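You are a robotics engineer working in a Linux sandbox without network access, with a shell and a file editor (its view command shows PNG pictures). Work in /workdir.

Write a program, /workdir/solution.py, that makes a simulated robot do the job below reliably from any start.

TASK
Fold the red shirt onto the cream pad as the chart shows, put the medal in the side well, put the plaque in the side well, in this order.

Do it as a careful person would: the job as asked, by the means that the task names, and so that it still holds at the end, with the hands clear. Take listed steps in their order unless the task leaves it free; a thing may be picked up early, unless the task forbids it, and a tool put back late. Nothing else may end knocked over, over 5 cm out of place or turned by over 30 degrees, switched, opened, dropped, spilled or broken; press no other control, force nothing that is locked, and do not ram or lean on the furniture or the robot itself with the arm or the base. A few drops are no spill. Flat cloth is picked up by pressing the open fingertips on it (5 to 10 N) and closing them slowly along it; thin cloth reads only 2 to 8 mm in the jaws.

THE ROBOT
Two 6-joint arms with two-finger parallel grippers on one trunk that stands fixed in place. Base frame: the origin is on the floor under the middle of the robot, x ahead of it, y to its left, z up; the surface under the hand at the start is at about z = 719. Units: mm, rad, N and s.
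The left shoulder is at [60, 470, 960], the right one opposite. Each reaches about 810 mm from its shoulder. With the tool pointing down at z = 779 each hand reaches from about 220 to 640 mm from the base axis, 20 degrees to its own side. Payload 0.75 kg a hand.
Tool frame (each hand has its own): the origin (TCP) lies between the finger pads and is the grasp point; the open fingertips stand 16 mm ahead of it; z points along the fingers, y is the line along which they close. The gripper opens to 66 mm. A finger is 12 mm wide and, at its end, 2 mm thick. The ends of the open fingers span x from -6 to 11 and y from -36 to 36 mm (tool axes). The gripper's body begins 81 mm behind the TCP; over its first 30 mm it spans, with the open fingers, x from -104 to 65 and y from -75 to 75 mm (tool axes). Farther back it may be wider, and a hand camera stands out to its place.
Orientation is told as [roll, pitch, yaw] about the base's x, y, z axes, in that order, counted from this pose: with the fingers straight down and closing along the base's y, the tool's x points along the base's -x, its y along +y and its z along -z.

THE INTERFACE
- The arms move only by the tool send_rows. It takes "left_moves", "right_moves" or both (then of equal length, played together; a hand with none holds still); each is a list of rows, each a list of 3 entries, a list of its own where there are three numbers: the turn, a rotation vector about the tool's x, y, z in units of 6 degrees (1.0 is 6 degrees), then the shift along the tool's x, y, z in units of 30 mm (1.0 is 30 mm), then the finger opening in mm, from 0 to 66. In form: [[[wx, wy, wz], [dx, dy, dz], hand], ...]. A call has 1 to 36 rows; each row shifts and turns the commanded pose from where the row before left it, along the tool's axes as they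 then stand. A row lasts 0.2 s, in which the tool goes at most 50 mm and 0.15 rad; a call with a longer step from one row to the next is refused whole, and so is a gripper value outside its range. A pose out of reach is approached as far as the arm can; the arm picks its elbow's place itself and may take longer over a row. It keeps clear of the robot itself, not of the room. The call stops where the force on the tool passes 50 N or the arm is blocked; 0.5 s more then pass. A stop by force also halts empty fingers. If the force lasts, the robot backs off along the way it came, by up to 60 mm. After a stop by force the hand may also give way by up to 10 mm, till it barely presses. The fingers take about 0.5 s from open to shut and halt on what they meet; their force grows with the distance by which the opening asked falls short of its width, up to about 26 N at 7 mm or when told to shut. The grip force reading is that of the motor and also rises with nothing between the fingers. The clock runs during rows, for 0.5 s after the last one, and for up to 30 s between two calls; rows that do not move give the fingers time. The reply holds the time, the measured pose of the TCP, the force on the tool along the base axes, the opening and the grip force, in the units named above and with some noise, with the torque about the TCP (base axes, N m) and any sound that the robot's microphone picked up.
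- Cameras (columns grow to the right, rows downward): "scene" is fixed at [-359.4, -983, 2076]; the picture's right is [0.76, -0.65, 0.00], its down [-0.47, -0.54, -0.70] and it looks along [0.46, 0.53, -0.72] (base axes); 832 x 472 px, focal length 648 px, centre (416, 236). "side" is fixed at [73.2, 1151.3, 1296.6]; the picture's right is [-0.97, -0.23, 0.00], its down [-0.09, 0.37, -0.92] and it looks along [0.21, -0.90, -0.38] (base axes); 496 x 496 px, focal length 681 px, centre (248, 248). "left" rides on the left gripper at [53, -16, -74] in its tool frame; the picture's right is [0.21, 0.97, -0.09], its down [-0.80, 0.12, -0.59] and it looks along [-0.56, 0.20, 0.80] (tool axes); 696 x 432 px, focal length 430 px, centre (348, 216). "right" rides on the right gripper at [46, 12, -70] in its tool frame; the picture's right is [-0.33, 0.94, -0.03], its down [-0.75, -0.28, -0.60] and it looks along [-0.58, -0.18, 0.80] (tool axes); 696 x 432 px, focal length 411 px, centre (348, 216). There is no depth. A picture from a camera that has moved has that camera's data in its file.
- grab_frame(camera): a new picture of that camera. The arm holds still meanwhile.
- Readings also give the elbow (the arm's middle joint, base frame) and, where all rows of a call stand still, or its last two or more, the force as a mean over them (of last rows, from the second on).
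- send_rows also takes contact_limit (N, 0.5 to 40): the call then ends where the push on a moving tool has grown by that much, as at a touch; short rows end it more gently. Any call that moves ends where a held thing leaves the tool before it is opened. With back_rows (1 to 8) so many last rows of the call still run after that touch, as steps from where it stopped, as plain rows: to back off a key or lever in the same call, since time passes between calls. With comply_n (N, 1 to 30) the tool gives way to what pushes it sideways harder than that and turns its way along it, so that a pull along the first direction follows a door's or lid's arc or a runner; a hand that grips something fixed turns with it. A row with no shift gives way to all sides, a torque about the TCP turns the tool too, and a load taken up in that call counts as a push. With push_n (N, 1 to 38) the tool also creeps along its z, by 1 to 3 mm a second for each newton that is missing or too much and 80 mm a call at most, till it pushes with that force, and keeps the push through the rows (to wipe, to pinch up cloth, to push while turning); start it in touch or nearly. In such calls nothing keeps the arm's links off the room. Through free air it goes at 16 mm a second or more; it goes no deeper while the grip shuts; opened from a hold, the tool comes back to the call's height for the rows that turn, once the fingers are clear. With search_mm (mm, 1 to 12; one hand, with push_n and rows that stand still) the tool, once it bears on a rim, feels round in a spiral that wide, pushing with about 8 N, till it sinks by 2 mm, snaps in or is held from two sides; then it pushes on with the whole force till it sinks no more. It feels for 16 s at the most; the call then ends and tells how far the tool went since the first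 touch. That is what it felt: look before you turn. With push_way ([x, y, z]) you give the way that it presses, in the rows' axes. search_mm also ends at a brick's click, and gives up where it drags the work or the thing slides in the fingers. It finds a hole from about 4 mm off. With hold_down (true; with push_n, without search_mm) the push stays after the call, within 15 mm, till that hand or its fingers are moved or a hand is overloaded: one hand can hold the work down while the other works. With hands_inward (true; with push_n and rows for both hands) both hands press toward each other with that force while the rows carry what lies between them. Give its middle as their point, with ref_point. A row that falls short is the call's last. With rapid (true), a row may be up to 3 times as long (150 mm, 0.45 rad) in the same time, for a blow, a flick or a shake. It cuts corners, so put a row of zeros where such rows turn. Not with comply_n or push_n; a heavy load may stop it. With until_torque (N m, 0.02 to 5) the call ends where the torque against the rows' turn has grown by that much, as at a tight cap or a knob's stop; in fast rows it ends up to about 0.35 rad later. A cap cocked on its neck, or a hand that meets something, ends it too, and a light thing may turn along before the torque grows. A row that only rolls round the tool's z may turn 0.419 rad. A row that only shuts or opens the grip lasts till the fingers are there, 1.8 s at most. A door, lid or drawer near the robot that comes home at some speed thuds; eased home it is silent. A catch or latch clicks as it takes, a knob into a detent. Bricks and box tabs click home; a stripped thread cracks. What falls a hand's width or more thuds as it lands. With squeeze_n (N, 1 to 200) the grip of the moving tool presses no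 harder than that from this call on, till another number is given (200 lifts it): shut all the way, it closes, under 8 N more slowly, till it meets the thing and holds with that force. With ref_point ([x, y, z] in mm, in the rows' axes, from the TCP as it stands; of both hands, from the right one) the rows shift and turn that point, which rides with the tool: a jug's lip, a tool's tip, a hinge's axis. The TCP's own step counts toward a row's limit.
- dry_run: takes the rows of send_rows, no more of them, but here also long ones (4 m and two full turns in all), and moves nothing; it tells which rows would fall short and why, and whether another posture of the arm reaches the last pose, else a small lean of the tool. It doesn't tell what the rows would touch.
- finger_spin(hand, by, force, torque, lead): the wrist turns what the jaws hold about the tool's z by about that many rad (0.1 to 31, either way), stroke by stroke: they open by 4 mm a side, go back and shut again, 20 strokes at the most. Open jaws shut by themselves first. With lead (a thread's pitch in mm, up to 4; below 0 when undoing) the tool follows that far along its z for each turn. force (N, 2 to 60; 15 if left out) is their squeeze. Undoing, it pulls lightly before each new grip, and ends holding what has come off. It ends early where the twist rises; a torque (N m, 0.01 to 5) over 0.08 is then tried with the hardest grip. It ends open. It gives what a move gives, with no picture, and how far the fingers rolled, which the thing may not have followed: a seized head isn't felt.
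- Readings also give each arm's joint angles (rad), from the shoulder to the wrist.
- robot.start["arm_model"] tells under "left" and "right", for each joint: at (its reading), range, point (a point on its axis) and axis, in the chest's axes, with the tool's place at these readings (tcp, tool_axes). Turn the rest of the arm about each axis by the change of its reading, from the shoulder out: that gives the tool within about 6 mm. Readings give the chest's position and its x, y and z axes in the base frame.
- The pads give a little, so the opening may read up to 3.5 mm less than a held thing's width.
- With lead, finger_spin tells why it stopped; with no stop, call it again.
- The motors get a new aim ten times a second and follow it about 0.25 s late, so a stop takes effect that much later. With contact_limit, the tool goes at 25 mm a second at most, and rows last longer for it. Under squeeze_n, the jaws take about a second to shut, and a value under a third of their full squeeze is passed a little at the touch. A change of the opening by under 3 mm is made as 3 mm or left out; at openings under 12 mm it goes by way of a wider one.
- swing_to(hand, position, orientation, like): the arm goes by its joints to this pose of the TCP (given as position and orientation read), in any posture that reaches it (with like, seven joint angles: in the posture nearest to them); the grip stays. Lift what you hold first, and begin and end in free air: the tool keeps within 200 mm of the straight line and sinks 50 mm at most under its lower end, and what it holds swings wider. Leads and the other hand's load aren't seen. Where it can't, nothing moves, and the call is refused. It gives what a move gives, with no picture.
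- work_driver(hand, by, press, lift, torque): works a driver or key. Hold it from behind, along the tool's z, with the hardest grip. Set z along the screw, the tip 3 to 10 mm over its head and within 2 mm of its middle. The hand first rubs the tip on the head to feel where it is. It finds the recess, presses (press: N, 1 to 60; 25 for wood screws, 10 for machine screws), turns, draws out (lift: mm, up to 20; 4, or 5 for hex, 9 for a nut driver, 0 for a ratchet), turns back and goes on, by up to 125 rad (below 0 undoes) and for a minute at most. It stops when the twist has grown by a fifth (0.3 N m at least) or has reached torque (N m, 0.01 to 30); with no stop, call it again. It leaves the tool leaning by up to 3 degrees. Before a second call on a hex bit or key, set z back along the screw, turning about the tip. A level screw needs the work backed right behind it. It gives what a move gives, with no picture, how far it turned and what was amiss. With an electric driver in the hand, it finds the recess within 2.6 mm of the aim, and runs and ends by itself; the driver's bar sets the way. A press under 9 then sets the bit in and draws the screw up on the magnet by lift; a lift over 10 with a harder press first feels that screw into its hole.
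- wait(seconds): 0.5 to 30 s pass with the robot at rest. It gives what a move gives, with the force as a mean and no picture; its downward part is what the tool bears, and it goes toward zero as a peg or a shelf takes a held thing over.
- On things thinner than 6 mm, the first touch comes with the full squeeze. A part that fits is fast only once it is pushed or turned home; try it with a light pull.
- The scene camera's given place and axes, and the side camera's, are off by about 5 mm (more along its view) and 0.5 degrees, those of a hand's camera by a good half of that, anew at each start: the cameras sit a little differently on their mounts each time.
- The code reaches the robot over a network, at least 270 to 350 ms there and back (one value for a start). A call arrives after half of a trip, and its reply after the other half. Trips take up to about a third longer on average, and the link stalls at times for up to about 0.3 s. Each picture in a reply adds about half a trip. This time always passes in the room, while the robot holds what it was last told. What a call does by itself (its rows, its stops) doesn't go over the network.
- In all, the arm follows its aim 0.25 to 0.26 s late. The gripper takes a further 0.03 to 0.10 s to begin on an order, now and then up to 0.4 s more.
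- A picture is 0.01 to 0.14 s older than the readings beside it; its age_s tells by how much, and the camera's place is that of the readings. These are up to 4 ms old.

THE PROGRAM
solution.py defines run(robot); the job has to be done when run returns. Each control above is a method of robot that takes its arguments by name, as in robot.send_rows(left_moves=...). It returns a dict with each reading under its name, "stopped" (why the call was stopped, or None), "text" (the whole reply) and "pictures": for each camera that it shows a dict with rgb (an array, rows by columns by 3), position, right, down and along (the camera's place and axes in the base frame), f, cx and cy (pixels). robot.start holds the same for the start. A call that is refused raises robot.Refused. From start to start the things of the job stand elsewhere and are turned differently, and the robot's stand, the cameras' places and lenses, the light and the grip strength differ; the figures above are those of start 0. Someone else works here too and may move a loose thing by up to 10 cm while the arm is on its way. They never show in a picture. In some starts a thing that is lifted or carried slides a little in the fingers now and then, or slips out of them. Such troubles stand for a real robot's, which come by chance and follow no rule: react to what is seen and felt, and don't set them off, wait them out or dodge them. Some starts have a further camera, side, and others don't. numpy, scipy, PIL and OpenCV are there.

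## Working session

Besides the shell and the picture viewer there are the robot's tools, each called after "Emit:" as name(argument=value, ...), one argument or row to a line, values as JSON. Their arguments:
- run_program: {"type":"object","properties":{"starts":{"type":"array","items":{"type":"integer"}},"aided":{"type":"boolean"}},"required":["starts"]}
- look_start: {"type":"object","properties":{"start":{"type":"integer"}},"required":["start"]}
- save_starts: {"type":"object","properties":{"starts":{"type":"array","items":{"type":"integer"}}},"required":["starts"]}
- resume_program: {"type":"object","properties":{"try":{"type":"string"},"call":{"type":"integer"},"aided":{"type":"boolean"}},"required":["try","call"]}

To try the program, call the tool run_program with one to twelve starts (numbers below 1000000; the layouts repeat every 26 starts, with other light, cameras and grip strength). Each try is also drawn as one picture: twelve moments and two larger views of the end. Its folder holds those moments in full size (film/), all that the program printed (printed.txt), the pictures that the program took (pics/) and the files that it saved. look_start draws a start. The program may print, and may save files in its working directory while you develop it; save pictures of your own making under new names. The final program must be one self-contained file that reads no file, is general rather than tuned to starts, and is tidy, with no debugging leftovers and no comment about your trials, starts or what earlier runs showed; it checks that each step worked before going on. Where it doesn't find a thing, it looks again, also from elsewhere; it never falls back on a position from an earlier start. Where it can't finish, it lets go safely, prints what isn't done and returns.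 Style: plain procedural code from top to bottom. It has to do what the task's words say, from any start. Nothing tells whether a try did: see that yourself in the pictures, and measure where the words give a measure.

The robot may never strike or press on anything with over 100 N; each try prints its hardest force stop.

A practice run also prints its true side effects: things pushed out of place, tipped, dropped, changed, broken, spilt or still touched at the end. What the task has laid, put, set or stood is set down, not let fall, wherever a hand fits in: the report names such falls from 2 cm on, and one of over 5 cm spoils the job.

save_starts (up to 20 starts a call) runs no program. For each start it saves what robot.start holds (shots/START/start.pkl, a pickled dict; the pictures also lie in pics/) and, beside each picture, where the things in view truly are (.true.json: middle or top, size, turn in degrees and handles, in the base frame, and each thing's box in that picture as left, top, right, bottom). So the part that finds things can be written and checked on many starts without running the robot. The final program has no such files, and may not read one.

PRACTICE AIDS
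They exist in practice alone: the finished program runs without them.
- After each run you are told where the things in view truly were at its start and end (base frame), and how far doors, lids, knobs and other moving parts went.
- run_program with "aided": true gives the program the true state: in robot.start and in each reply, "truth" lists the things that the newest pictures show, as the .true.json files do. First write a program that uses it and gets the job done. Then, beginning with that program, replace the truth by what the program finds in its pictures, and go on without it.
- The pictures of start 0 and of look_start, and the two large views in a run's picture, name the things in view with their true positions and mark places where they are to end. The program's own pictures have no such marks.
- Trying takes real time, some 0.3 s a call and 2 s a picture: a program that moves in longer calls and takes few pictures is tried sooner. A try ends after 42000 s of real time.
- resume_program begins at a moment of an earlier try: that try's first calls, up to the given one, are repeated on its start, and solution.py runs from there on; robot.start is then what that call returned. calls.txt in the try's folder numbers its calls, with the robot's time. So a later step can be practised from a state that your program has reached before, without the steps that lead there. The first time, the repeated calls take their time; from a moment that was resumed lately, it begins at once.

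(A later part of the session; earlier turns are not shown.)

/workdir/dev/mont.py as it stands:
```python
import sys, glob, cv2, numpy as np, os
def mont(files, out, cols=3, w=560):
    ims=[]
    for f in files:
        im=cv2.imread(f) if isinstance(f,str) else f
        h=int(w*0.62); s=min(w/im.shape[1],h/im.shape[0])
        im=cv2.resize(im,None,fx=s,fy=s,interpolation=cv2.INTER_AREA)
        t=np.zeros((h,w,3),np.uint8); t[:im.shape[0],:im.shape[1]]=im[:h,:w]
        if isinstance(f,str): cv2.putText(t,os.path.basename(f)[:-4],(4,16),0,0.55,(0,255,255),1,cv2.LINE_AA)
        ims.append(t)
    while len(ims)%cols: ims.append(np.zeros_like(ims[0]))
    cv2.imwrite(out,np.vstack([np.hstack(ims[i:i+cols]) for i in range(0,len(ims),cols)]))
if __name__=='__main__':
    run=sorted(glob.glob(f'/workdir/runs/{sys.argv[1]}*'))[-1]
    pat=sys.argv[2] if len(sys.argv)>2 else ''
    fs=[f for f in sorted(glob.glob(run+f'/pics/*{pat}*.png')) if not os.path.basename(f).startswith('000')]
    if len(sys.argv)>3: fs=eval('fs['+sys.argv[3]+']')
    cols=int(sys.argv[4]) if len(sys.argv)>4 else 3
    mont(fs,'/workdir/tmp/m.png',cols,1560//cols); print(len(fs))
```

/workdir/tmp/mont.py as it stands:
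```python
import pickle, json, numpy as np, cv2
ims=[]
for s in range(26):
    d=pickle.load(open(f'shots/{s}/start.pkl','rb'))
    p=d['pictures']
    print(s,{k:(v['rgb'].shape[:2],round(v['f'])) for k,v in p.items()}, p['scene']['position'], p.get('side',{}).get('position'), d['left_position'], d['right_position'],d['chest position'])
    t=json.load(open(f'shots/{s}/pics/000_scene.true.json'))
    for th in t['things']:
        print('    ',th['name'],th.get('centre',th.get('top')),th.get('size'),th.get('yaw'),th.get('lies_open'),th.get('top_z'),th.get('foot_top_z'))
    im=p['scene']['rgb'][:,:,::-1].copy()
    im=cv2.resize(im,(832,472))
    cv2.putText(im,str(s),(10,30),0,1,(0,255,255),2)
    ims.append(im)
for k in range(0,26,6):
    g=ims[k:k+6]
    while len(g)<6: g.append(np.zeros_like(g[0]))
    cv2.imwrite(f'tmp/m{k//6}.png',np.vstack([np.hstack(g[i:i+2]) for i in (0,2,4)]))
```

View /workdir/tmp/m.png

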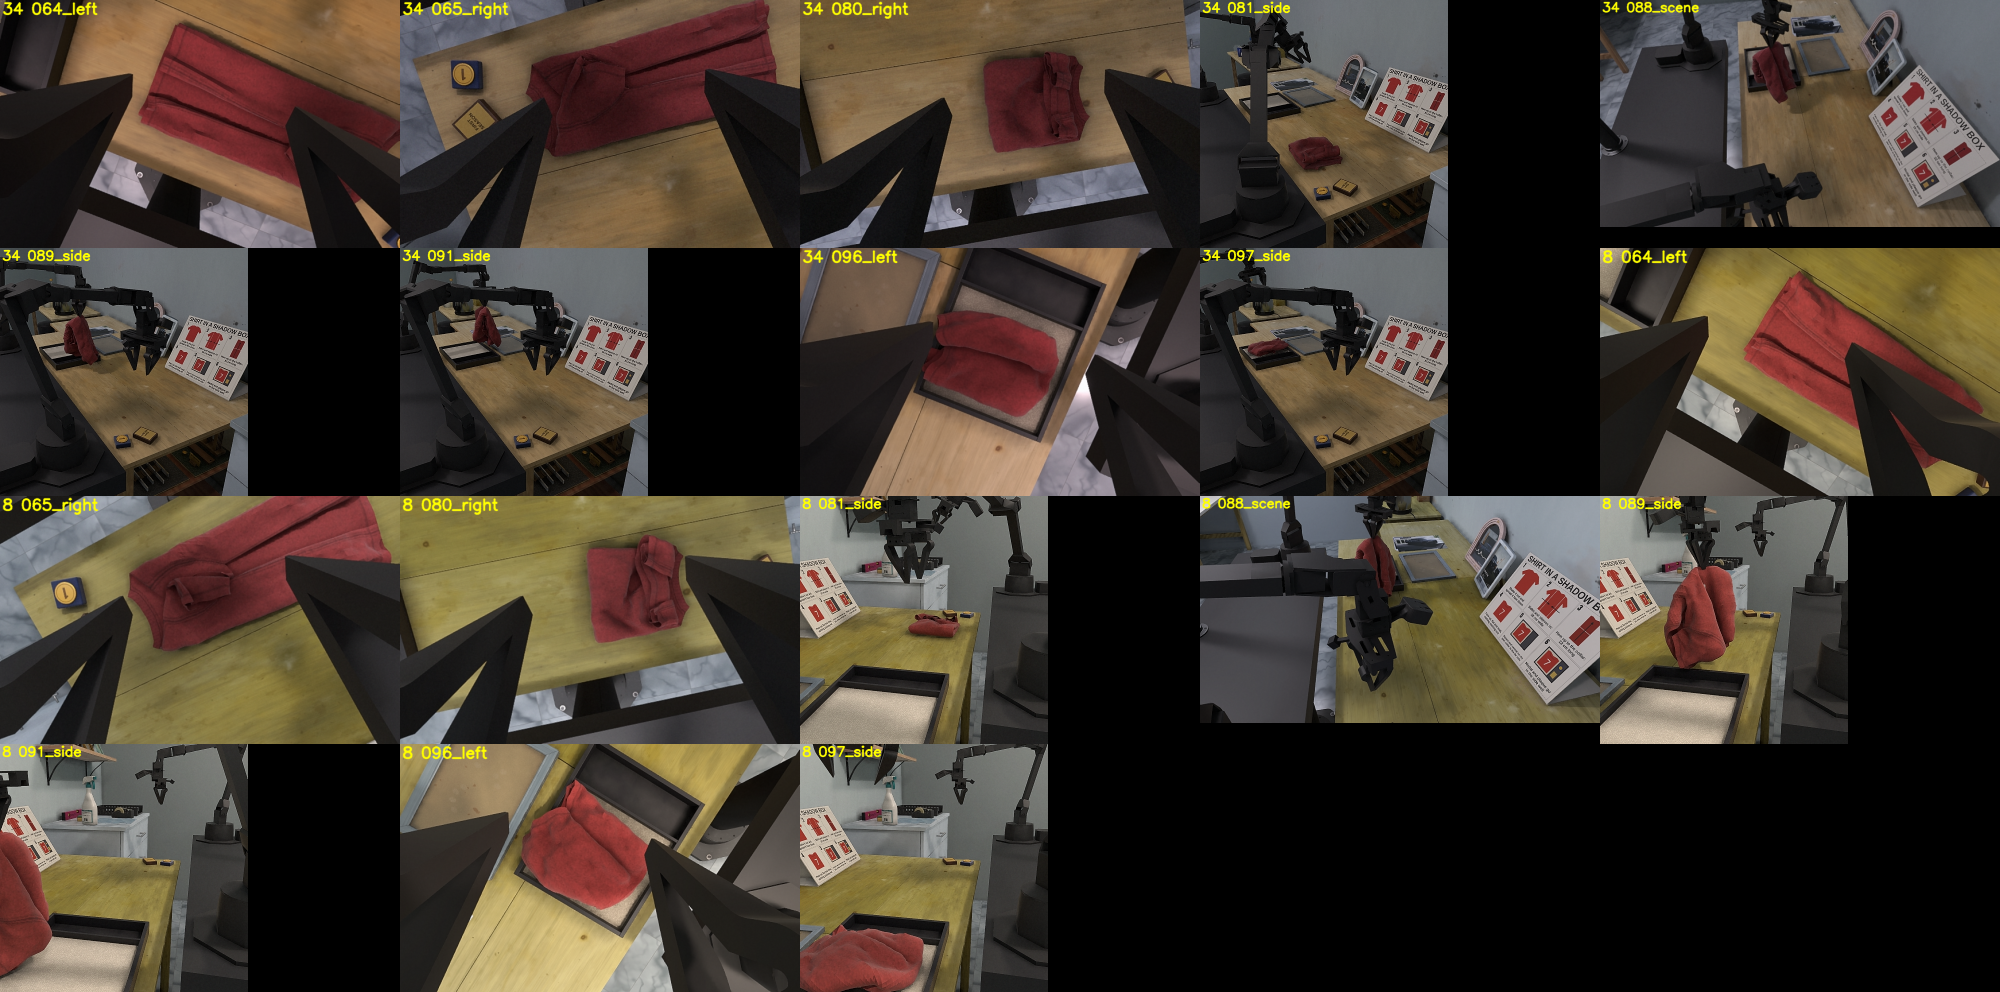

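```bash
cd /workdir && ls && ls dev runs | head -100 && cat dev/lib2.py
```

```text
dev
pics
runs
shots
solution.py
start0
tmp
dev:
ba.py
ba2.py
ba3.py
ba4.py
e1.py
e10.py
e11.py
e12.py
e2.py
e3.py
e4.py
e5.py
e6.py
e7.py
e8.py
e9.py
end.py
lib0.py
lib1.py
lib2.py
m.py
mont.py
o.py
pre.py
vis.py

runs:
003_start8
004_start8
005_start8
006_start14
006_start24
006_start3
006_start8
007_start8
008_start13
008_start14
008_start20
008_start24
008_start4
008_start8
009_start8
010_start8
011_start24
011_start4
011_start8
013_start34
013_start60
013_start8
014_start34
014_start60
014_start8
015_start8
016_start34
016_start60
016_start8
017_start34
017_start60
017_start8
018_start34
018_start60
018_start8
019_start34
019_start60
019_start8
020_start34
020_start60
020_start8
import pickle, time
import numpy as np, cv2
from scipy.spatial.transform import Rotation
np.set_printoptions(precision=1, suppress=True, linewidth=200)
HANDS = ('left', 'right')
SIDE = {'left': -1.0, 'right': 1.0}
DOWN = np.diag([-1.0, 1.0, -1.0])
UP = np.array([0.0, 0.0, 1.0])
TIP = np.array([2.5, 0.0, 16.0])
FRICTION = np.radians([0.21, 0.72, 0.5, 0.15, 0.12, 0.4])
SAG = np.radians([0, 0.15, 0.125, 0.65, 0.6, 0])
S = {}
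class Abort(Exception): pass
ARM = {}
LOG = []
OUT = open('out.txt', 'w')
def say(*a): print(*a, file=OUT, flush=True)
def rot(v): return cv2.Rodrigues(np.array(v, float))[0]
def rvec(R): return Rotation.from_matrix(R).as_rotvec()
def unit(v): return np.asarray(v, float) / max(np.linalg.norm(v), 1e-9)
def shoulder(h): return np.array([60.0, -470.0 * SIDE[h], 960.0])
def fk(h, q):
    R = rot([0, 0, q[0]]); o = shoulder(h)
    axes = [UP, R[:, 1], R[:, 1]]
    elbow = o + R @ rot([0, q[1], 0]) @ [60, 0, 300]
    R = R @ rot([0, q[1] + q[2], 0]); wrist = elbow + 300 * R[:, 2]
    axes.append(R[:, 2]); R = R @ rot([0, 0, q[3]])
    axes.append(R[:, 1]); R = R @ rot([0, q[4], 0]) @ rot([0, 0, q[5]])
    axes.append(R[:, 2])
    return wrist + 200 * R[:, 2], R, np.array(axes), np.array([o, o, elbow, wrist, wrist, wrist])
def ik(h, p, R):
    w = p - 200 * R[:, 2] - shoulder(h)
    a = np.arctan2(w[1], w[0]); r = np.hypot(w[0], w[1]); d = np.linalg.norm(w)
    up = np.arctan2(r, w[2]) - np.arccos(min((3600 + d * d) / (611.88 * d), 1))
    fore = np.arctan2(r - 305.94 * np.sin(up), w[2] - 305.94 * np.cos(up))
    M = (rot([0, 0, a]) @ rot([0, fore, 0])).T @ R
    k = 1.0 if M[0, 2] >= 0 else -1.0
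    q = np.array([a, up - 0.1974, fore - up + 0.1974, np.arctan2(k * M[1, 2], k * M[0, 2]), k * np.arccos(np.clip(M[2, 2], -1, 1)), np.arctan2(k * M[2, 1], -k * M[2, 0])])
    return q, min(1.2217 - q[1], (603 - d) / 150, 3.1 - q[2], 2.199 - q[4], q[4] + 1.8, 1.3 - abs(q[3]), 3.05 - abs(q[5]))
def sag(h, q):
    p, R, axes, at = fk(h, q)
    links = [((at[1] + at[2]) / 2, 0.8), ((at[2] + at[3]) / 2, 0.75), (at[3] + 80 * R[:, 2], 1.0)]
    return SAG * [sum(m * np.cross(c - at[k], -9.81e-3 * UP) @ axes[k] for c, m in links[int(np.clip(k - 1, 0, 2)):]) for k in range(6)]
def reading(h, r=None):
    r = r or S['last']
    return np.array(r[h + '_position'], float), Rotation.from_euler('xyz', r[h + '_orientation']).as_matrix() @ DOWN
def tip(h):
    p, R = reading(h); return p + R @ TIP
def init(robot):
    S.update(robot=robot, last=robot.start, t0=time.time())
    for h in HANDS:
        p, R = reading(h)
        w = robot.start[h + '_gripper_width']
        q = ik(h, p, R)[0]
        ARM[h] = dict(cmd=fk(h, q - sag(h, q))[:2], aim=(p + R @ TIP, R), play=np.zeros(6), grip=0.0 if w < 20 else min(w, 66.), lost=False)
def note(r, tag=''):
    if 'left_position' in r: S['last'] = r
    LOG.append((tag, dict(r), {h: dict(ARM[h]) for h in HANDS}))
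    return r
def dump(): pickle.dump(LOG, open('log.pkl', 'wb'))
def extra(r):
    return {k: v for k, v in r.items() if k not in ('truth', 'text', 'pictures', 't', 'stopped') and not k.startswith(('left_', 'right_', 'chest')) and 'allow' not in k}
def show(hs, tag=''):
    r = S['last']
    for h in ([hs] if isinstance(hs, str) else hs):
        p, R = reading(h); a = ARM[h]['aim']
        say(tag, '#%d' % len(LOG), 't', r['t'], 'real %d' % (time.time() - S['t0']), h[0], tip(h), 'err', tip(h) - a[0], np.degrees(rvec(R @ a[1].T)), 'F', r[h + '_force'], 'w', r[h + '_gripper_width'], r[h + '_grip_force'], str(extra(r) or '')[:150])
def rows_for(h, path):
    arm = ARM[h]; rows = []
    before = ik(h, arm['aim'][0] - arm['aim'][1] @ TIP, arm['aim'][1])[0]
    for p, R, grip in path:
        q, margin = ik(h, p - R @ TIP, R)
        if margin < 0: say('UNREACHABLE', h, p, margin)
        arm['play'] = np.clip(arm['play'] + (q - before) / 0.004, -1, 1); before = q
        cp, cR = fk(h, q - sag(h, q) + FRICTION * arm['play'])[:2]
        p0, R0 = arm['cmd']
        rows.append([(rvec(R0.T @ cR) / np.radians(6)).tolist(), (R0.T @ (cp - p0) / 30).tolist(), float(grip)])
        arm.update(cmd=(cp, cR), aim=(p, R), grip=grip)
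    return rows
def follow(paths, **kw):
    rows = {h: rows_for(h, path) for h, path in paths.items()}
    n = len(next(iter(rows.values())))
    if any(np.linalg.norm(r[1]) * 30 > 49.5 or np.linalg.norm(r[0]) * 6 > 8.5 for v in rows.values() for r in v): kw['rapid'] = True
    for i in range(0, n, 36):
        r = note(S['robot'].send_rows(**{h + '_moves': v[i:i + 36] for h, v in rows.items()}, **kw), 'move')
        if r['stopped'] or any('out of reach' in k for k in r): show(HANDS,'ABORT'); say(extra(r)); dump(); raise Abort()
    for h in paths:
        arm = ARM[h]
        if r['stopped'] or 'push_n' in kw:
            if r['stopped']:
                d = tip(h) - arm['aim'][0]; d[:2] *= 'contact_limit' not in kw
                arm.update(cmd=(arm['cmd'][0] + d, arm['cmd'][1]), aim=(arm['aim'][0] + d, arm['aim'][1]))
            arm['lost'] = True
    return r
def trim(h):
    arm = ARM[h]; arm['cmd'] = (arm['cmd'][0] + tip(h) - arm['aim'][0], arm['cmd'][1])
def line(a, b, n):
    w = rvec(a[1].T @ b[1])
    return [(a[0] + (np.array(b[0], float) - a[0]) * t, a[1] @ rot(w * t), b[2]) for t in np.arange(1, n + 1) / n]
def move(*stations, step=35., **kw):
    at = {h: ARM[h]['aim'] for h in stations[0]}; paths = {h: [] for h in at}
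    for goals in stations:
        n = int(np.ceil(max(max(np.linalg.norm(g[0] - at[h][0]) / step, np.linalg.norm(rvec(at[h][1].T @ g[1])) / max(0.12, step / 290), 1e-3) for h, g in goals.items())))
        for h, g in goals.items():
            paths[h] += line(at[h], g, n); at[h] = paths[h][-1]
    return follow(paths, **kw)
def still(hs, grips, **kw):
    return follow({h: [(*ARM[h]['aim'], g) for g in grips] for h in ([hs] if isinstance(hs, str) else hs)}, **kw)
def grab(*cs):
    for c in cs: r = note(S['robot'].grab_frame(camera=c), 'grab')
    return r
def ori(yaw=0., tilt=0., toward=0.):
    return rot(np.array([np.sin(toward), -np.cos(toward), 0]) * tilt) @ rot([0, 0, yaw]) @ DOWN
def bearing(h, p): d = np.array(p)[:2] - shoulder(h)[:2]; return np.arctan2(d[1], d[0])
def truth(r, name):
    for t in r.get('truth', []):
        if t['name'] == name: return t
def shirt(tag=''):
    t = truth(LOG[-1][1], 'red shirt')
    if t: say(tag, 'shirt', np.array(t['own_corners'] + [t['neck']]).astype(int).tolist(), 'open', t['lies_open'], 'top', t['top_z'])
    return t

def lean(h, p, yaw, least=0., need=0.06):
    b = bearing(h, p)
    for t in np.arange(least, 1.9, 0.03):
        R = ori(yaw, t, b)
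        if ik(h, np.array(p, float) - R @ TIP, R)[1] > need: return R
    say('NO LEAN', h, p); return ori(yaw, 0.8, b)
def at(h, p, yaw, g, least=0.): return (np.array(p, float), lean(h, p, yaw, least), g)
def mount(h):
    if h + 'cam' not in S:
        pic = S['robot'].start['pictures'].get(h) if len(LOG) == 0 else None
        pic = pic or grab(h)['pictures'][h]
        p, R = reading(h)
        if h == 'left': S['f'] = pic['f']
        S[h + 'cam'] = R.T @ (np.array(pic['position']) - p), R.T @ np.array([pic['right'], pic['down'], pic['along']]).T
    return S[h + 'cam']
def pinch(hs, opening, n=6, f=7, seq=None):
    still(hs, [opening] * n + (seq or [opening / 2, 0]), push_n=f)
    for h in hs:
        d = np.array([0, 0, tip(h)[2] - 3 - ARM[h]['aim'][0][2]]); a = ARM[h]
        a.update(cmd=(a['cmd'][0] + d, a['cmd'][1]), aim=(a['aim'][0] + d, a['aim'][1]))
    show(hs, 'pinch')
PARK = {'left': (np.array([270, 620, 1080.]), ori(0.6), 66), 'right': (np.array([270, -560, 1150.]), ori(-0.4), 66)}
def view(h, target, height=420., axis=None):
    """pose that puts the target between the fingers in the picture, as straight down as the arm allows"""
    cp, cR = mount(h); ray = unit(cR @ [0, -0.1, 1]); target = np.array(target, float); b = bearing(h, target); best = None
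    now = ik(h, ARM[h]['aim'][0] - ARM[h]['aim'][1] @ TIP, ARM[h]['aim'][1])[0]
    for t in np.arange(0, 1, 0.06):
        for yaw in np.arange(-3.1, 3.1, 0.15):
            d = ori(0, t, b)[:, 2]; R = ori(b + yaw); v = R @ ray
            R = rot(unit(np.cross(v, d)) * np.arccos(v @ d)) @ R
            p = target - d * height - R @ cp
            q, m = ik(h, p, R)
            cost = t + 0.02 * abs(q[5] - now[5]) + (0 if axis is None else 0.5 * abs((R @ cR[:, 0]) @ axis))
            if m > 0.08 and q[4] > 0.25 and (best is None or cost < best[0]): best = cost, p + R @ TIP, R
    return best[1], best[2], 66
def joints(h, pose): return ik(h, pose[0] - pose[1] @ TIP, pose[1])[0]
def swing(goals, lift=0.):
    """free move by the joints"""
    paths = {h: line(ARM[h]['aim'], rel(h, lift * UP), int(np.ceil(lift / 45))) if lift else [] for h in goals}
    at = {h: paths[h][-1] if lift else ARM[h]['aim'] for h in goals}
    qs = {h: (joints(h, at[h]), joints(h, g)) for h, g in goals.items()}
    n = int(np.ceil(max(np.max(np.abs(b - a) / [.12, .12, .12, .2, .2, .3]) for a, b in qs.values()) + 1e-3))
    for h, (a, b) in qs.items():
        for t in np.arange(1, n + 1) / n:
            p, R = fk(h, a + (b - a) * t)[:2]; paths[h].append((p + R @ TIP, R, goals[h][2]))
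    return follow(paths)
def flat(h, p, yaw, g, slack=0.8, least=0.15):
    """pose with both fingertips level, closing as near to the wish as the arm allows"""
    p = np.array(p, float); b = bearing(h, p); best = None
    for d in np.arange(-slack, slack + .01, 0.1):
        s = 1.0 if np.cos(yaw + d - b) > 0 else -1.0
        for t in np.arange(least, 0.95, 0.04):
            R = ori(yaw + d, s * t, yaw + d)
            if ik(h, p - R @ TIP, R)[1] > 0.06:
                if best is None or t + 0.3 * abs(d) < best[0]: best = t + 0.3 * abs(d), R
                break
    if best is None: say('NO FLAT', h, p); return at(h, p, b, g)
    return p, best[1], g
def yaw_of(h):
    R = ARM[h]['aim'][1]; z = R[:, 2]; k = np.cross(z, -UP)
    M = rot(unit(k) * np.arccos(np.clip(-z[2], -1, 1))) @ R @ DOWN
    return np.arctan2(M[1, 0], M[0, 0])
def above(pose, dz, g=None): return (pose[0] + dz * UP, pose[1], pose[2] if g is None else g)
def variant():
    return {376.5: 0, 411.3: 1, 435.7: 2, 379.7: 3, 428.9: 4, 387.5: 5}.get(S['f'], 0)
def rel(h, d, g=None):
    return (ARM[h]['aim'][0] + d, ARM[h]['aim'][1], ARM[h]['grip'] if g is None else g)
def corners(z):
    t=shirt(); P=np.array(t['own_corners']+[t['neck']]); P[:,2]=z; return P
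def look(cl,cr,h=560):
    swing({'left':view('left',cl,h),'right':view('right',cr,h)},lift=90); grab('left','right')
def take(goals,n=2):
    swing({h:above(g,110) for h,g in goals.items()})
    move({h:above(g,4) for h,g in goals.items()})
    pinch(list(goals),next(iter(goals.values()))[2],n=n,seq=[0])
def rigid(T,P):
    T=np.array(T,float); P=np.array(P,float)[:,:2]; a=T-T.mean(0); b=P-P.mean(0)
    th=np.arctan2((a[:,0]*b[:,1]-a[:,1]*b[:,0]).sum(),(a*b).sum()); K=rot([0,0,th])
    return np.r_[P.mean(0)-K[:2,:2]@T.mean(0),0],K,th
def carry(*st,**kw):
    y={h:yaw_of(h) for h in st[0]}
    return move(*[{h:at(h,p,y[h],0,.15) for h,p in s.items()} for s in st],**kw)
def let_go(hs,g=30):
    still(hs,[g,g]); move({h:rel(h,-45*ARM[h]['aim'][1][:,2]+20*UP) for h in hs})
def take(goals,depth=4.5):
    swing({h:above(g,100) for h,g in goals.items()})
    move({h:above(g,25) for h,g in goals.items()},{h:above(g,5) for h,g in goals.items()},{h:above(g,-3+8*abs(g[1][2,0])) for h,g in goals.items()}); show(list(goals),'touch')
    low={h:(np.r_[g[0][:2],tip(h)[2]-depth],g[1]) for h,g in goals.items()}
    follow({h:[(*low[h],g[2]),(*low[h],g[2]),(*low[h],0)] for h,g in goals.items()}); show(list(goals),'pinch')
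def let_go(hs,g=34,slide=np.zeros(3)):
    move({h:rel(h,0*UP,g) for h in hs},{h:rel(h,0*UP,g) for h in hs},{h:rel(h,slide+12*UP,g) for h in hs},{h:rel(h,slide+80*UP,g) for h in hs})
REST={'left':(np.array([330,420,1000.]),ori(-.2),50),'right':(np.array([330,-420,1000.]),ori(.2),50)}
def peek(l,r,hl=480,hr=520):
    swing({'left':view('left',l,hl),'right':view('right',r,hr)}); grab('left','right')
BALLS=np.array([[0,0,0,30],[0,0,-50,50],[0,38,-97,40],[0,-38,-97,40],[-65,0,-100,45],[35,0,-95,35],[0,0,-150,50],[0,0,-200,50]],float)
def balls(h,q):
    p,R,_,at=fk(h,q)
    return np.vstack([np.c_[p+BALLS[:,:3]@R.T,BALLS[:,3]],np.c_[np.linspace(at[2],at[3],6)[:5],[45.]*5]])
def gap(ql,qr):
    a,b=balls('left',ql),balls('right',qr)
    return (np.linalg.norm(a[:,None,:3]-b[None,:,:3],axis=2)-a[:,None,3]-b[None,:,3]).min()
swing0=swing
def swing(goals):
    now={h:joints(h,ARM[h]['aim']) for h in HANDS}
    one=[{h:g} for h,g in goals.items()]
    plans=[[goals],one,one[::-1]]+[[{h:REST[h]}]+o for h in HANDS for o in (one,one[::-1])]+[[REST,goals]]
    best=None
    for plan in plans:
        q=dict(now); gaps=[]
        for leg in plan:
            e={**q,**{h:joints(h,g) for h,g in leg.items()}}
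            gaps+=[gap(*[q[h]+(e[h]-q[h])*t for h in HANDS]) for t in np.linspace(0,1,15)]; q=e
        ok=min(gaps)-min(30,gaps[0]-3,gaps[-1]-3 if len(goals)==2 else 30)
        if best is None or ok>best[0]: best=ok,plan,gaps[-1]
        if ok>=0: break
    if best[0]<0 or len(best[1])>1 or best[2]<20: say('swing',best[0],[list(l) for l in best[1]],best[2])
    for leg in best[1]: r=swing0(leg)
    return r
def run(robot):
    try: run_(robot)
    except Abort: print('aborted')
```

```bash
cd /workdir && cat dev/pre.py dev/e12.py dev/end.py dev/vis.py dev/m.py dev/o.py
```

```text
def run_(robot):
    init(robot); mount('left'); mount('right'); V=variant()
    z=truth(robot.start,'medal')['foot_top_z'][0]; edge=240
    for name,to in (('medal',[290,-385]),('plaque',[375,-395])):
        t=truth(robot.start,name); y=(np.radians(t['yaw'])+(np.pi/2 if t['size'][0]<t['size'][1] else 0)+np.pi/2)%np.pi-np.pi/2
        g=(np.r_[t['centre'][:2],z+5],ori(y),66); e=(np.r_[to,z+5],ori(y),0)
        swing({'right':above(g,80)}); move({'right':g}); still('right',[0],squeeze_n=15)
        move({'right':above(g,35,0)},{'right':above(e,35)},{'right':e}); let_go(['right'],66); still('right',[66],squeeze_n=200)
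    sh=truth(robot.start,'red shirt'); c=np.array(sh['centre']); c[2]=z
    d=np.array(sh['own_corners'][3])-c; psi=np.arctan2(d[1],d[0])-np.pi/2; H=rot([0,0,psi])
    yaw=psi-np.pi/2
    take({'left':flat('left',c+H@[-6,114,0],yaw,50)})
    carry(*[{'left':c+H@[0,dy,dz]} for dy,dz in((150,170),(220,260),(260,290))])
    B=corners(z)[2]
    take({'right':flat('right',B+H@[-20,15,0],psi+np.pi/2,40)})
    a=0.45; F=rot([0,0,a]); o=np.array([385,-90,z]); th=np.pi/2+a; K=rot([0,0,th])
    def both(x,dz,w): return {'left':at('left',o+F@[x,w/2,dz],-np.pi/2+a,0,.3),'right':at('right',o+F@[x,-w/2,dz],np.pi/2+a,0,.3)}
    move({'left':at('left',[400,220,z+330],-np.pi/2+a/2,0,.3),'right':at('right',[450,-110,z+280],np.pi/2+a/2,0,.3)},both(150,400,445),both(300,370,445),both(270,290,445),both(50,40,445),both(0,15,445)); show(HANDS)
    let_go(HANDS)
    C,D,B,A,N=corners(z)
    take({'left':flat('left',N+K@[100,46,0],a-np.pi/2,30,least=.45),'right':flat('right',N+K@[-100,36,0],a+np.pi/2,30,least=.45)})
    move(*[{h:at(h,N+K@[s*98,108-66*np.cos(t),14+50*np.sin(t)],yaw_of(h),0,.45) for h,s in(('left',1),('right',-1))} for t in np.radians([35,70,110,145,180])])
    let_go(HANDS,slide=K@[0,20,0]); peek([430,70,z],[480,-160,z],520,560)
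    C,D,B,A,N=corners(z)
    o,K,th=rigid([[150,0],[245,330],[0,415],[-150,0],[-245,330]],[C,A,N,D,B]); o[2]=z; say('frame',o,th,[(K.T@(p-o))[:2] for p in (C,D,B,A,N)])
    take({'right':flat('right',A+K@[-18,-5,0],th-np.pi/2-.45,36),'left':flat('left',C+K@[-10,16,0],th-np.pi/2,36)})
    yl,yr=yaw_of('left'),yaw_of('right'); turn=np.pi-th
    xf=290; yh=140; ft=137; fh=50; sep=305
    def side(xl,zl,xr,zr): return {'left':at('left',[xf+xl,yh-16,z+zl],yl+turn,0,.3),'right':at('right',[xf+xr,yh-16-sep,z+zr],yr+turn,0,.3)}
    m={'left':at('left',[560,160,z+270],yl+turn*.5,0,.3),'right':at('right',[560-sep*.53,160-sep*.85,z+350],yr+turn*.5,0,.3)}
    move({'left':at('left',ARM['left']['aim'][0]+K@[-30,0,70],yl,0,.3),'right':at('right',ARM['right']['aim'][0]+K@[-70,0,140],yr,0,.3)},m,side(260,fh+370,260,ft+370)); show(HANDS); shirt(); grab('side')
    move(side(390,fh+360,390,ft+360),side(345,fh+320,345,ft+320),side(40,fh+45,40,ft+45),side(-30,fh+5,-62,ft+5)); shirt()
    carry(*[{h:np.array([xf-k-(f-k)*np.cos(t),yh-v,z+14+.7*(f-k)*np.sin(t)]) for h,f,v,k in(('right',ft-8,16+sep+5,12),('left',fh-8,16,5))} for t in np.radians([68,95,125,155,180])]); show(HANDS); shirt()
    let_go(HANDS,slide=np.array([5,0,0])); peek([420,60,z],[430,-150,z])
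    C,D,B,A,N=corners(z)
    o,K,th=rigid([[-150,0],[-245,330],[0,415]],[D,B,N]); o[2]=z; say('frame',o,th,[(K.T@(p-o))[:2] for p in (C,D,B,A,N)])
    take({'right':flat('right',B+K@[18,-5,0],th%(2*np.pi)-np.pi+.45,36),'left':flat('left',D+K@[10,16,0],-np.pi/2,36)})
    carry(*[{h:o+K@[-(90+k+(f-k)*np.cos(t)),v,14+.62*(f-k)*np.sin(t)] for h,f,v,k in(('right',ft-8,16+sep+5,12),('left',fh-8,16,5))} for t in np.radians([35,70,100,130,155,180])]); show(HANDS); shirt()
    let_go(HANDS,slide=np.array([-5,0,0])); peek([390,60,z],[390,-150,z],420,440)
    C,D,B,A,N=corners(z); say('frame',[(K.T@(p-o))[:2] for p in (C,D,B,A,N)])
    pad=np.array([391,504,742.]); o=N-K@[0,415,0]
    take({'left':flat('left',o+K@[80,18,0],-np.pi/2,44,.3,.5),'right':flat('right',o+K@[-80,18,0],np.pi/2,44,.6,.5)})
    def hem(v,h): return {'left':at('left',o+K@[77,v,h],-np.pi/2,0,.55),'right':at('right',o+K@[-77,v,h],yr,0,.55)}
    yr=yaw_of('right')
    move(hem(18,125)); N2=corners(z)[4]; L=(K.T@(N2-o))[1]; say('slide',415-L,gap(*[joints(h,ARM[h]['aim']) for h in HANDS]))
    move(hem(L-215,170),hem(L-120,130),hem(L-45,35)); show(HANDS); shirt()
    let_go(HANDS,36); swing({'right':view('right',[390,-60,z],480),'left':REST['left']}); grab('right','side')
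    C,D,B,A,N=corners(z)
    p=N+K@[0,[-205,-205,-195][V],0]; y0=[0,0,-np.pi/2][V]+th%(2*np.pi)-np.pi; y1=y0+np.pi/2
    take({'left':at('left',p,y0,[56,56,36][V])})
    def L_(p,y): return {'left':at('left',p,y,0)}
    move(L_(p+K@[0,70,130],y0),L_(p+K@[0,90,250],y0),L_([400,250,z+280],(y0+y1)/2)); show('left'); shirt(); grab('scene','side')
    move(L_(pad+[135,0,250],y1)); shirt(); grab('side')
    move(L_(pad+[110,0,205],y1),L_(pad+[0,0,125],y1),L_(pad+[-70,0,55],y1),L_(pad+[-95,0,18],y1)); shirt()
    let_go(['left'],40); swing({'left':view('left',pad,450)}); grab('left','side'); shirt()
    dump()
    dump()
import numpy as np, cv2, pickle, json, glob
def project(pic, P):
    d = np.asarray(P, float) - pic['position']
    z = d @ np.array(pic['along'])
    return np.stack([pic['cx'] + pic['f'] * (d @ np.array(pic['right'])) / z, pic['cy'] + pic['f'] * (d @ np.array(pic['down'])) / z], -1), z
def ortho(pic, z, x0=100, x1=1000, y0=-700, y1=800, res=3., img=None):
    X, Y = np.meshgrid(np.arange(x1, x0, -res), np.arange(y1, y0, -res), indexing='ij')
    uv, d = project(pic, np.stack([X, Y, np.full_like(X, z)], -1))
    uv[d <= 0] = -1e4
    uv = (uv - 0.5).astype(np.float32)
    return cv2.remap(pic['rgb'] if img is None else img, uv[..., 0], uv[..., 1], cv2.INTER_LINEAR)
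def truths(s):
    T = {}
    for f in glob.glob(f'/workdir/shots/{s}/pics/*.true.json'):
        for th in json.load(open(f))['things']: T[th['name']] = th
    return T
def loadpic(f):
    d = json.load(open(f[:-4] + '.json'))
    d = {k: np.array(v) if isinstance(v, list) else v for k, v in d.items()}
    d['rgb'] = cv2.imread(f)[:, :, ::-1].copy()
    return d
import sys, glob, os, cv2
sys.path.insert(0,'/workdir/dev')
from mont import mont
ims=[]
for run in sorted(glob.glob(f'/workdir/runs/{sys.argv[1]}*')):
    fs=[f for f in sorted(glob.glob(run+'/'+sys.argv[2]+'.png')) if not os.path.basename(f).startswith('000')]
    for f in eval('fs['+sys.argv[3]+']'):
        im=cv2.imread(f); cv2.putText(im,run.split('start')[-1]+' '+os.path.basename(f)[:-4],(4,24),0,0.9,(0,255,255),2,cv2.LINE_AA); ims.append(im)
cols=int(sys.argv[4]); mont(ims,'/workdir/tmp/m.png',cols,(int(sys.argv[5]) if len(sys.argv)>5 else 1500)//cols); print(len(ims))
# orthophotos of hand pictures: o.py run glob slice cols [res] [x0 x1 y0 y1]
import sys, glob, os, cv2, pickle
sys.path.insert(0,'/workdir/dev')
from vis import *
a=sys.argv; res=float(a[5]) if len(a)>5 else 1.5
x0,x1,y0,y1=map(float,a[6:10]) if len(a)>6 else (180,780,-380,320)
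ims=[]
for run in sorted(glob.glob(f'/workdir/runs/{a[1]}*')):
    n=int(run.split('start')[-1].split('_')[0]); T=truths(n%26); z=(T.get('plaque') or T['medal'])['foot_top_z'][0]
    fs=[f for f in sorted(glob.glob(run+'/pics/'+a[2]+'.png')) if not os.path.basename(f).startswith('000')]
    for f in eval('fs['+a[3]+']'):
        im=ortho(loadpic(f),z+5,x0,x1,y0,y1,res)[:,:,::-1].copy()
        im=cv2.convertScaleAbs(im,alpha=1.45)
        for x in range(0,1000,100):
            for y in range(-700,900,100): cv2.drawMarker(im,(int((y1-y)/res),int((x1-x)/res)),(255,255,0) if (x,y)!=(400,0) else (0,255,0),cv2.MARKER_CROSS,5 if y else 11)
        cv2.putText(im,str(n)+' '+os.path.basename(f)[:-4],(4,18),0,0.6,(0,255,255),2,cv2.LINE_AA); ims.append(im)
c=int(a[4])
while len(ims)%c: ims.append(0*im)
cv2.imwrite('/workdir/tmp/m.png',np.vstack([np.hstack(ims[i:i+c]) for i in range(0,len(ims),c)])); print(len(ims))
```

```bash
cd /workdir && python3 dev/m.py 020_start8 'pics/*' ':' 4 1800; cat runs/020_start8/out.txt | tail -30; cat runs/020_start8/calls.txt | tail -30; ls runs/020_start8 runs/020_start8/film
```

```text
14
touch #42 t 105.7 real 454 l [531.1 118.1 725.7] err [ 0.4 -1.   2.5] [-0.1 -0.1  0. ] F [-3.6, 2.5, 4.8] w 36.1 0.6 
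pinch #43 t 107.7 real 467 r [ 613.  -187.7  729.7] err [3.9 1.  4.2] [ 0.7 -0.6 -0.4] F [4.0, 2.2, 2.9] w 2.1 29.2 
pinch #43 t 107.7 real 467 l [532.1 117.2 726.3] err [ 1.3 -2.   5.1] [-0.3 -0.2  0. ] F [-4.9, 3.1, 6.8] w 2.3 29.3 
 #44 t 110.8 real 485 l [447.7 123.3 737.3] err [-0.4  1.5 -1.7] [0.2 0.1 0.4] F [0.1, -0.6, 0.5] w 2.3 29.2 
 #44 t 110.8 real 485 r [ 371.  -188.2  737.4] err [ 0.8 -1.2 -1.6] [ 0.   0.2 -0.5] F [0.9, -0.3, 3.9] w 2.1 29.3 
 shirt [[350, 141, 739], [448, 134, 748], [386, -188, 747], [386, -178, 731], [394, -277, 726]] open 0.5 top 760.0
 shirt [[350, 141, 739], [431, 141, 743], [389, -197, 765], [385, -177, 735], [393, -277, 726]] open 0.5 top 770.0
frame [array([40.3, -1.6]), array([-40.7,  -2.9]), array([ -4. , 335.7]), array([  0.3, 315.8]), array([ -9.3, 415.6])]
NO FLAT right [479.3 118.7 725. ]
NO LEAN right [479.3 118.7 725. ]
swing 3.0 [['left'], ['right']] 22.181924549144355
touch #51 t 124.7 real 508 l [321.  118.7 728.5] err [ 1.7 -2.5  2.7] [-0.5 -0.4 -0.2] F [-2.2, 3.1, 10.1] w 43.7 0.0 
touch #51 t 124.7 real 508 r [479.2 124.4 741.3] err [-0.   5.7 13.6] [ 1.1 -1.1  0.6] F [-3.2, -3.9, 7.1] w 43.9 0.0 
pinch #52 t 131.2 real 546 l [325.8 117.8 728.6] err [ 6.5 -3.4  4.5] [-0.9 -0.7  0.4] F [0.3, 1.0, 7.6] w 3.6 29.4 
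pinch #52 t 131.2 real 546 r [475.  121.9 740.4] err [-4.2  3.2  3.6] [-0.  -0.4  0.8] F [1.5, 3.6, 0.3] w 4.8 3.7 
 shirt [[326, 147, 853], [456, 131, 846], [388, -154, 765], [383, -134, 735], [392, -235, 726]] open 0.43 top 869.0
slide 41.97898173357106 35.637593094843496
 #54 t 136.4 real 583 l [ 321.  -186.9  757.6] err [ 3.6  1.9 -2.4] [0.2 0.4 0.8] F [-2.1, 5.5, 0.8] w 3.4 29.4 
 #54 t 136.4 real 583 r [ 467.7 -189.4  758.5] err [-3.7  1.8 -1.5] [-0.4  0.3  0.7] F [0.8, 0.8, 1.4] w 3.4 29.0 
 shirt [[325, -162, 759], [455, -179, 764], [387, -180, 741], [382, -139, 736], [389, -238, 726]] open 0.22 top 777.0
swing 3.0 [['right'], ['left'], ['right']] 322.05493534816236
 shirt [[342, -166, 768], [443, -172, 773], [387, -180, 746], [382, -139, 737], [389, -238, 726]] open 0.22 top 781.0
swing 257.23325932892 [['right'], ['left']] 287.23325932892
touch #63 t 156.6 real 619 l [387.4 -35.7 726.3] err [-4.8 -2.6  3.9] [0.  0.4 0.1] F [-6.7, 8.5, 8.2] w 56.7 1.9 
pinch #64 t 158.9 real 639 l [391.4 -41.3 728.6] err [-0.8 -8.2  6.7] [-1.1 -0.3  0.1] F [-3.0, 1.9, 7.0] w 3.1 29.2 
 #65 t 163.8 real 673 l [ 400.   250.  1004.3] err [-0.   0.  -0.7] [-0.1  0.1  0.3] F [3.5, -1.9, -0.7] w 2.7 29.1 
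 shirt [[378, 201, 762], [464, 269, 744], [406, 346, 765], [397, 253, 881], [402, 272, 817]] open 0.15 top 1011.0
 shirt [[571, 436, 749], [562, 514, 731], [491, 555, 744], [530, 508, 867], [524, 527, 803]] open 0.14 top 998.0
 shirt [[510, 415, 768], [542, 547, 738], [486, 558, 744], [403, 505, 781], [458, 521, 775]] open 0.28 top 800.0
 shirt [[509, 415, 767], [543, 547, 731], [486, 558, 744], [407, 505, 782], [461, 521, 772]] open 0.28 top 800.0
45 112.9 s send_rows
46 115.9 s send_rows
47 116.3 s grab_frame
48 116.8 s grab_frame
49 120.3 s send_rows
50 122.8 s send_rows
51 124.7 s send_rows
52 131.2 s send_rows
53 133.0 s send_rows
54 136.4 s send_rows
55 138.9 s send_rows
56 141.1 s send_rows
57 144.2 s send_rows
58 147.2 s send_rows
59 147.6 s grab_frame
60 148.1 s grab_frame
61 151.4 s send_rows
62 154.7 s send_rows
63 156.6 s send_rows
64 158.9 s send_rows
65 163.8 s send_rows
66 164.1 s grab_frame
67 164.7 s grab_frame
68 167.5 s send_rows
69 167.9 s grab_frame
70 171.1 s send_rows
71 173.2 s send_rows
72 175.3 s send_rows
73 175.7 s grab_frame
74 176.2 s grab_frame
runs/020_start8:
calls.txt
film
film.png
log.pkl
out.txt
pics
printed.txt
solution.py

runs/020_start8/film:
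00_0s.png
01_11s.png
02_28s.png
03_47s.png
04_60s.png
05_72s.png
06_92s.png
07_106s.png
08_120s.png
09_139s.png
10_164s.png
11_177s.png
```

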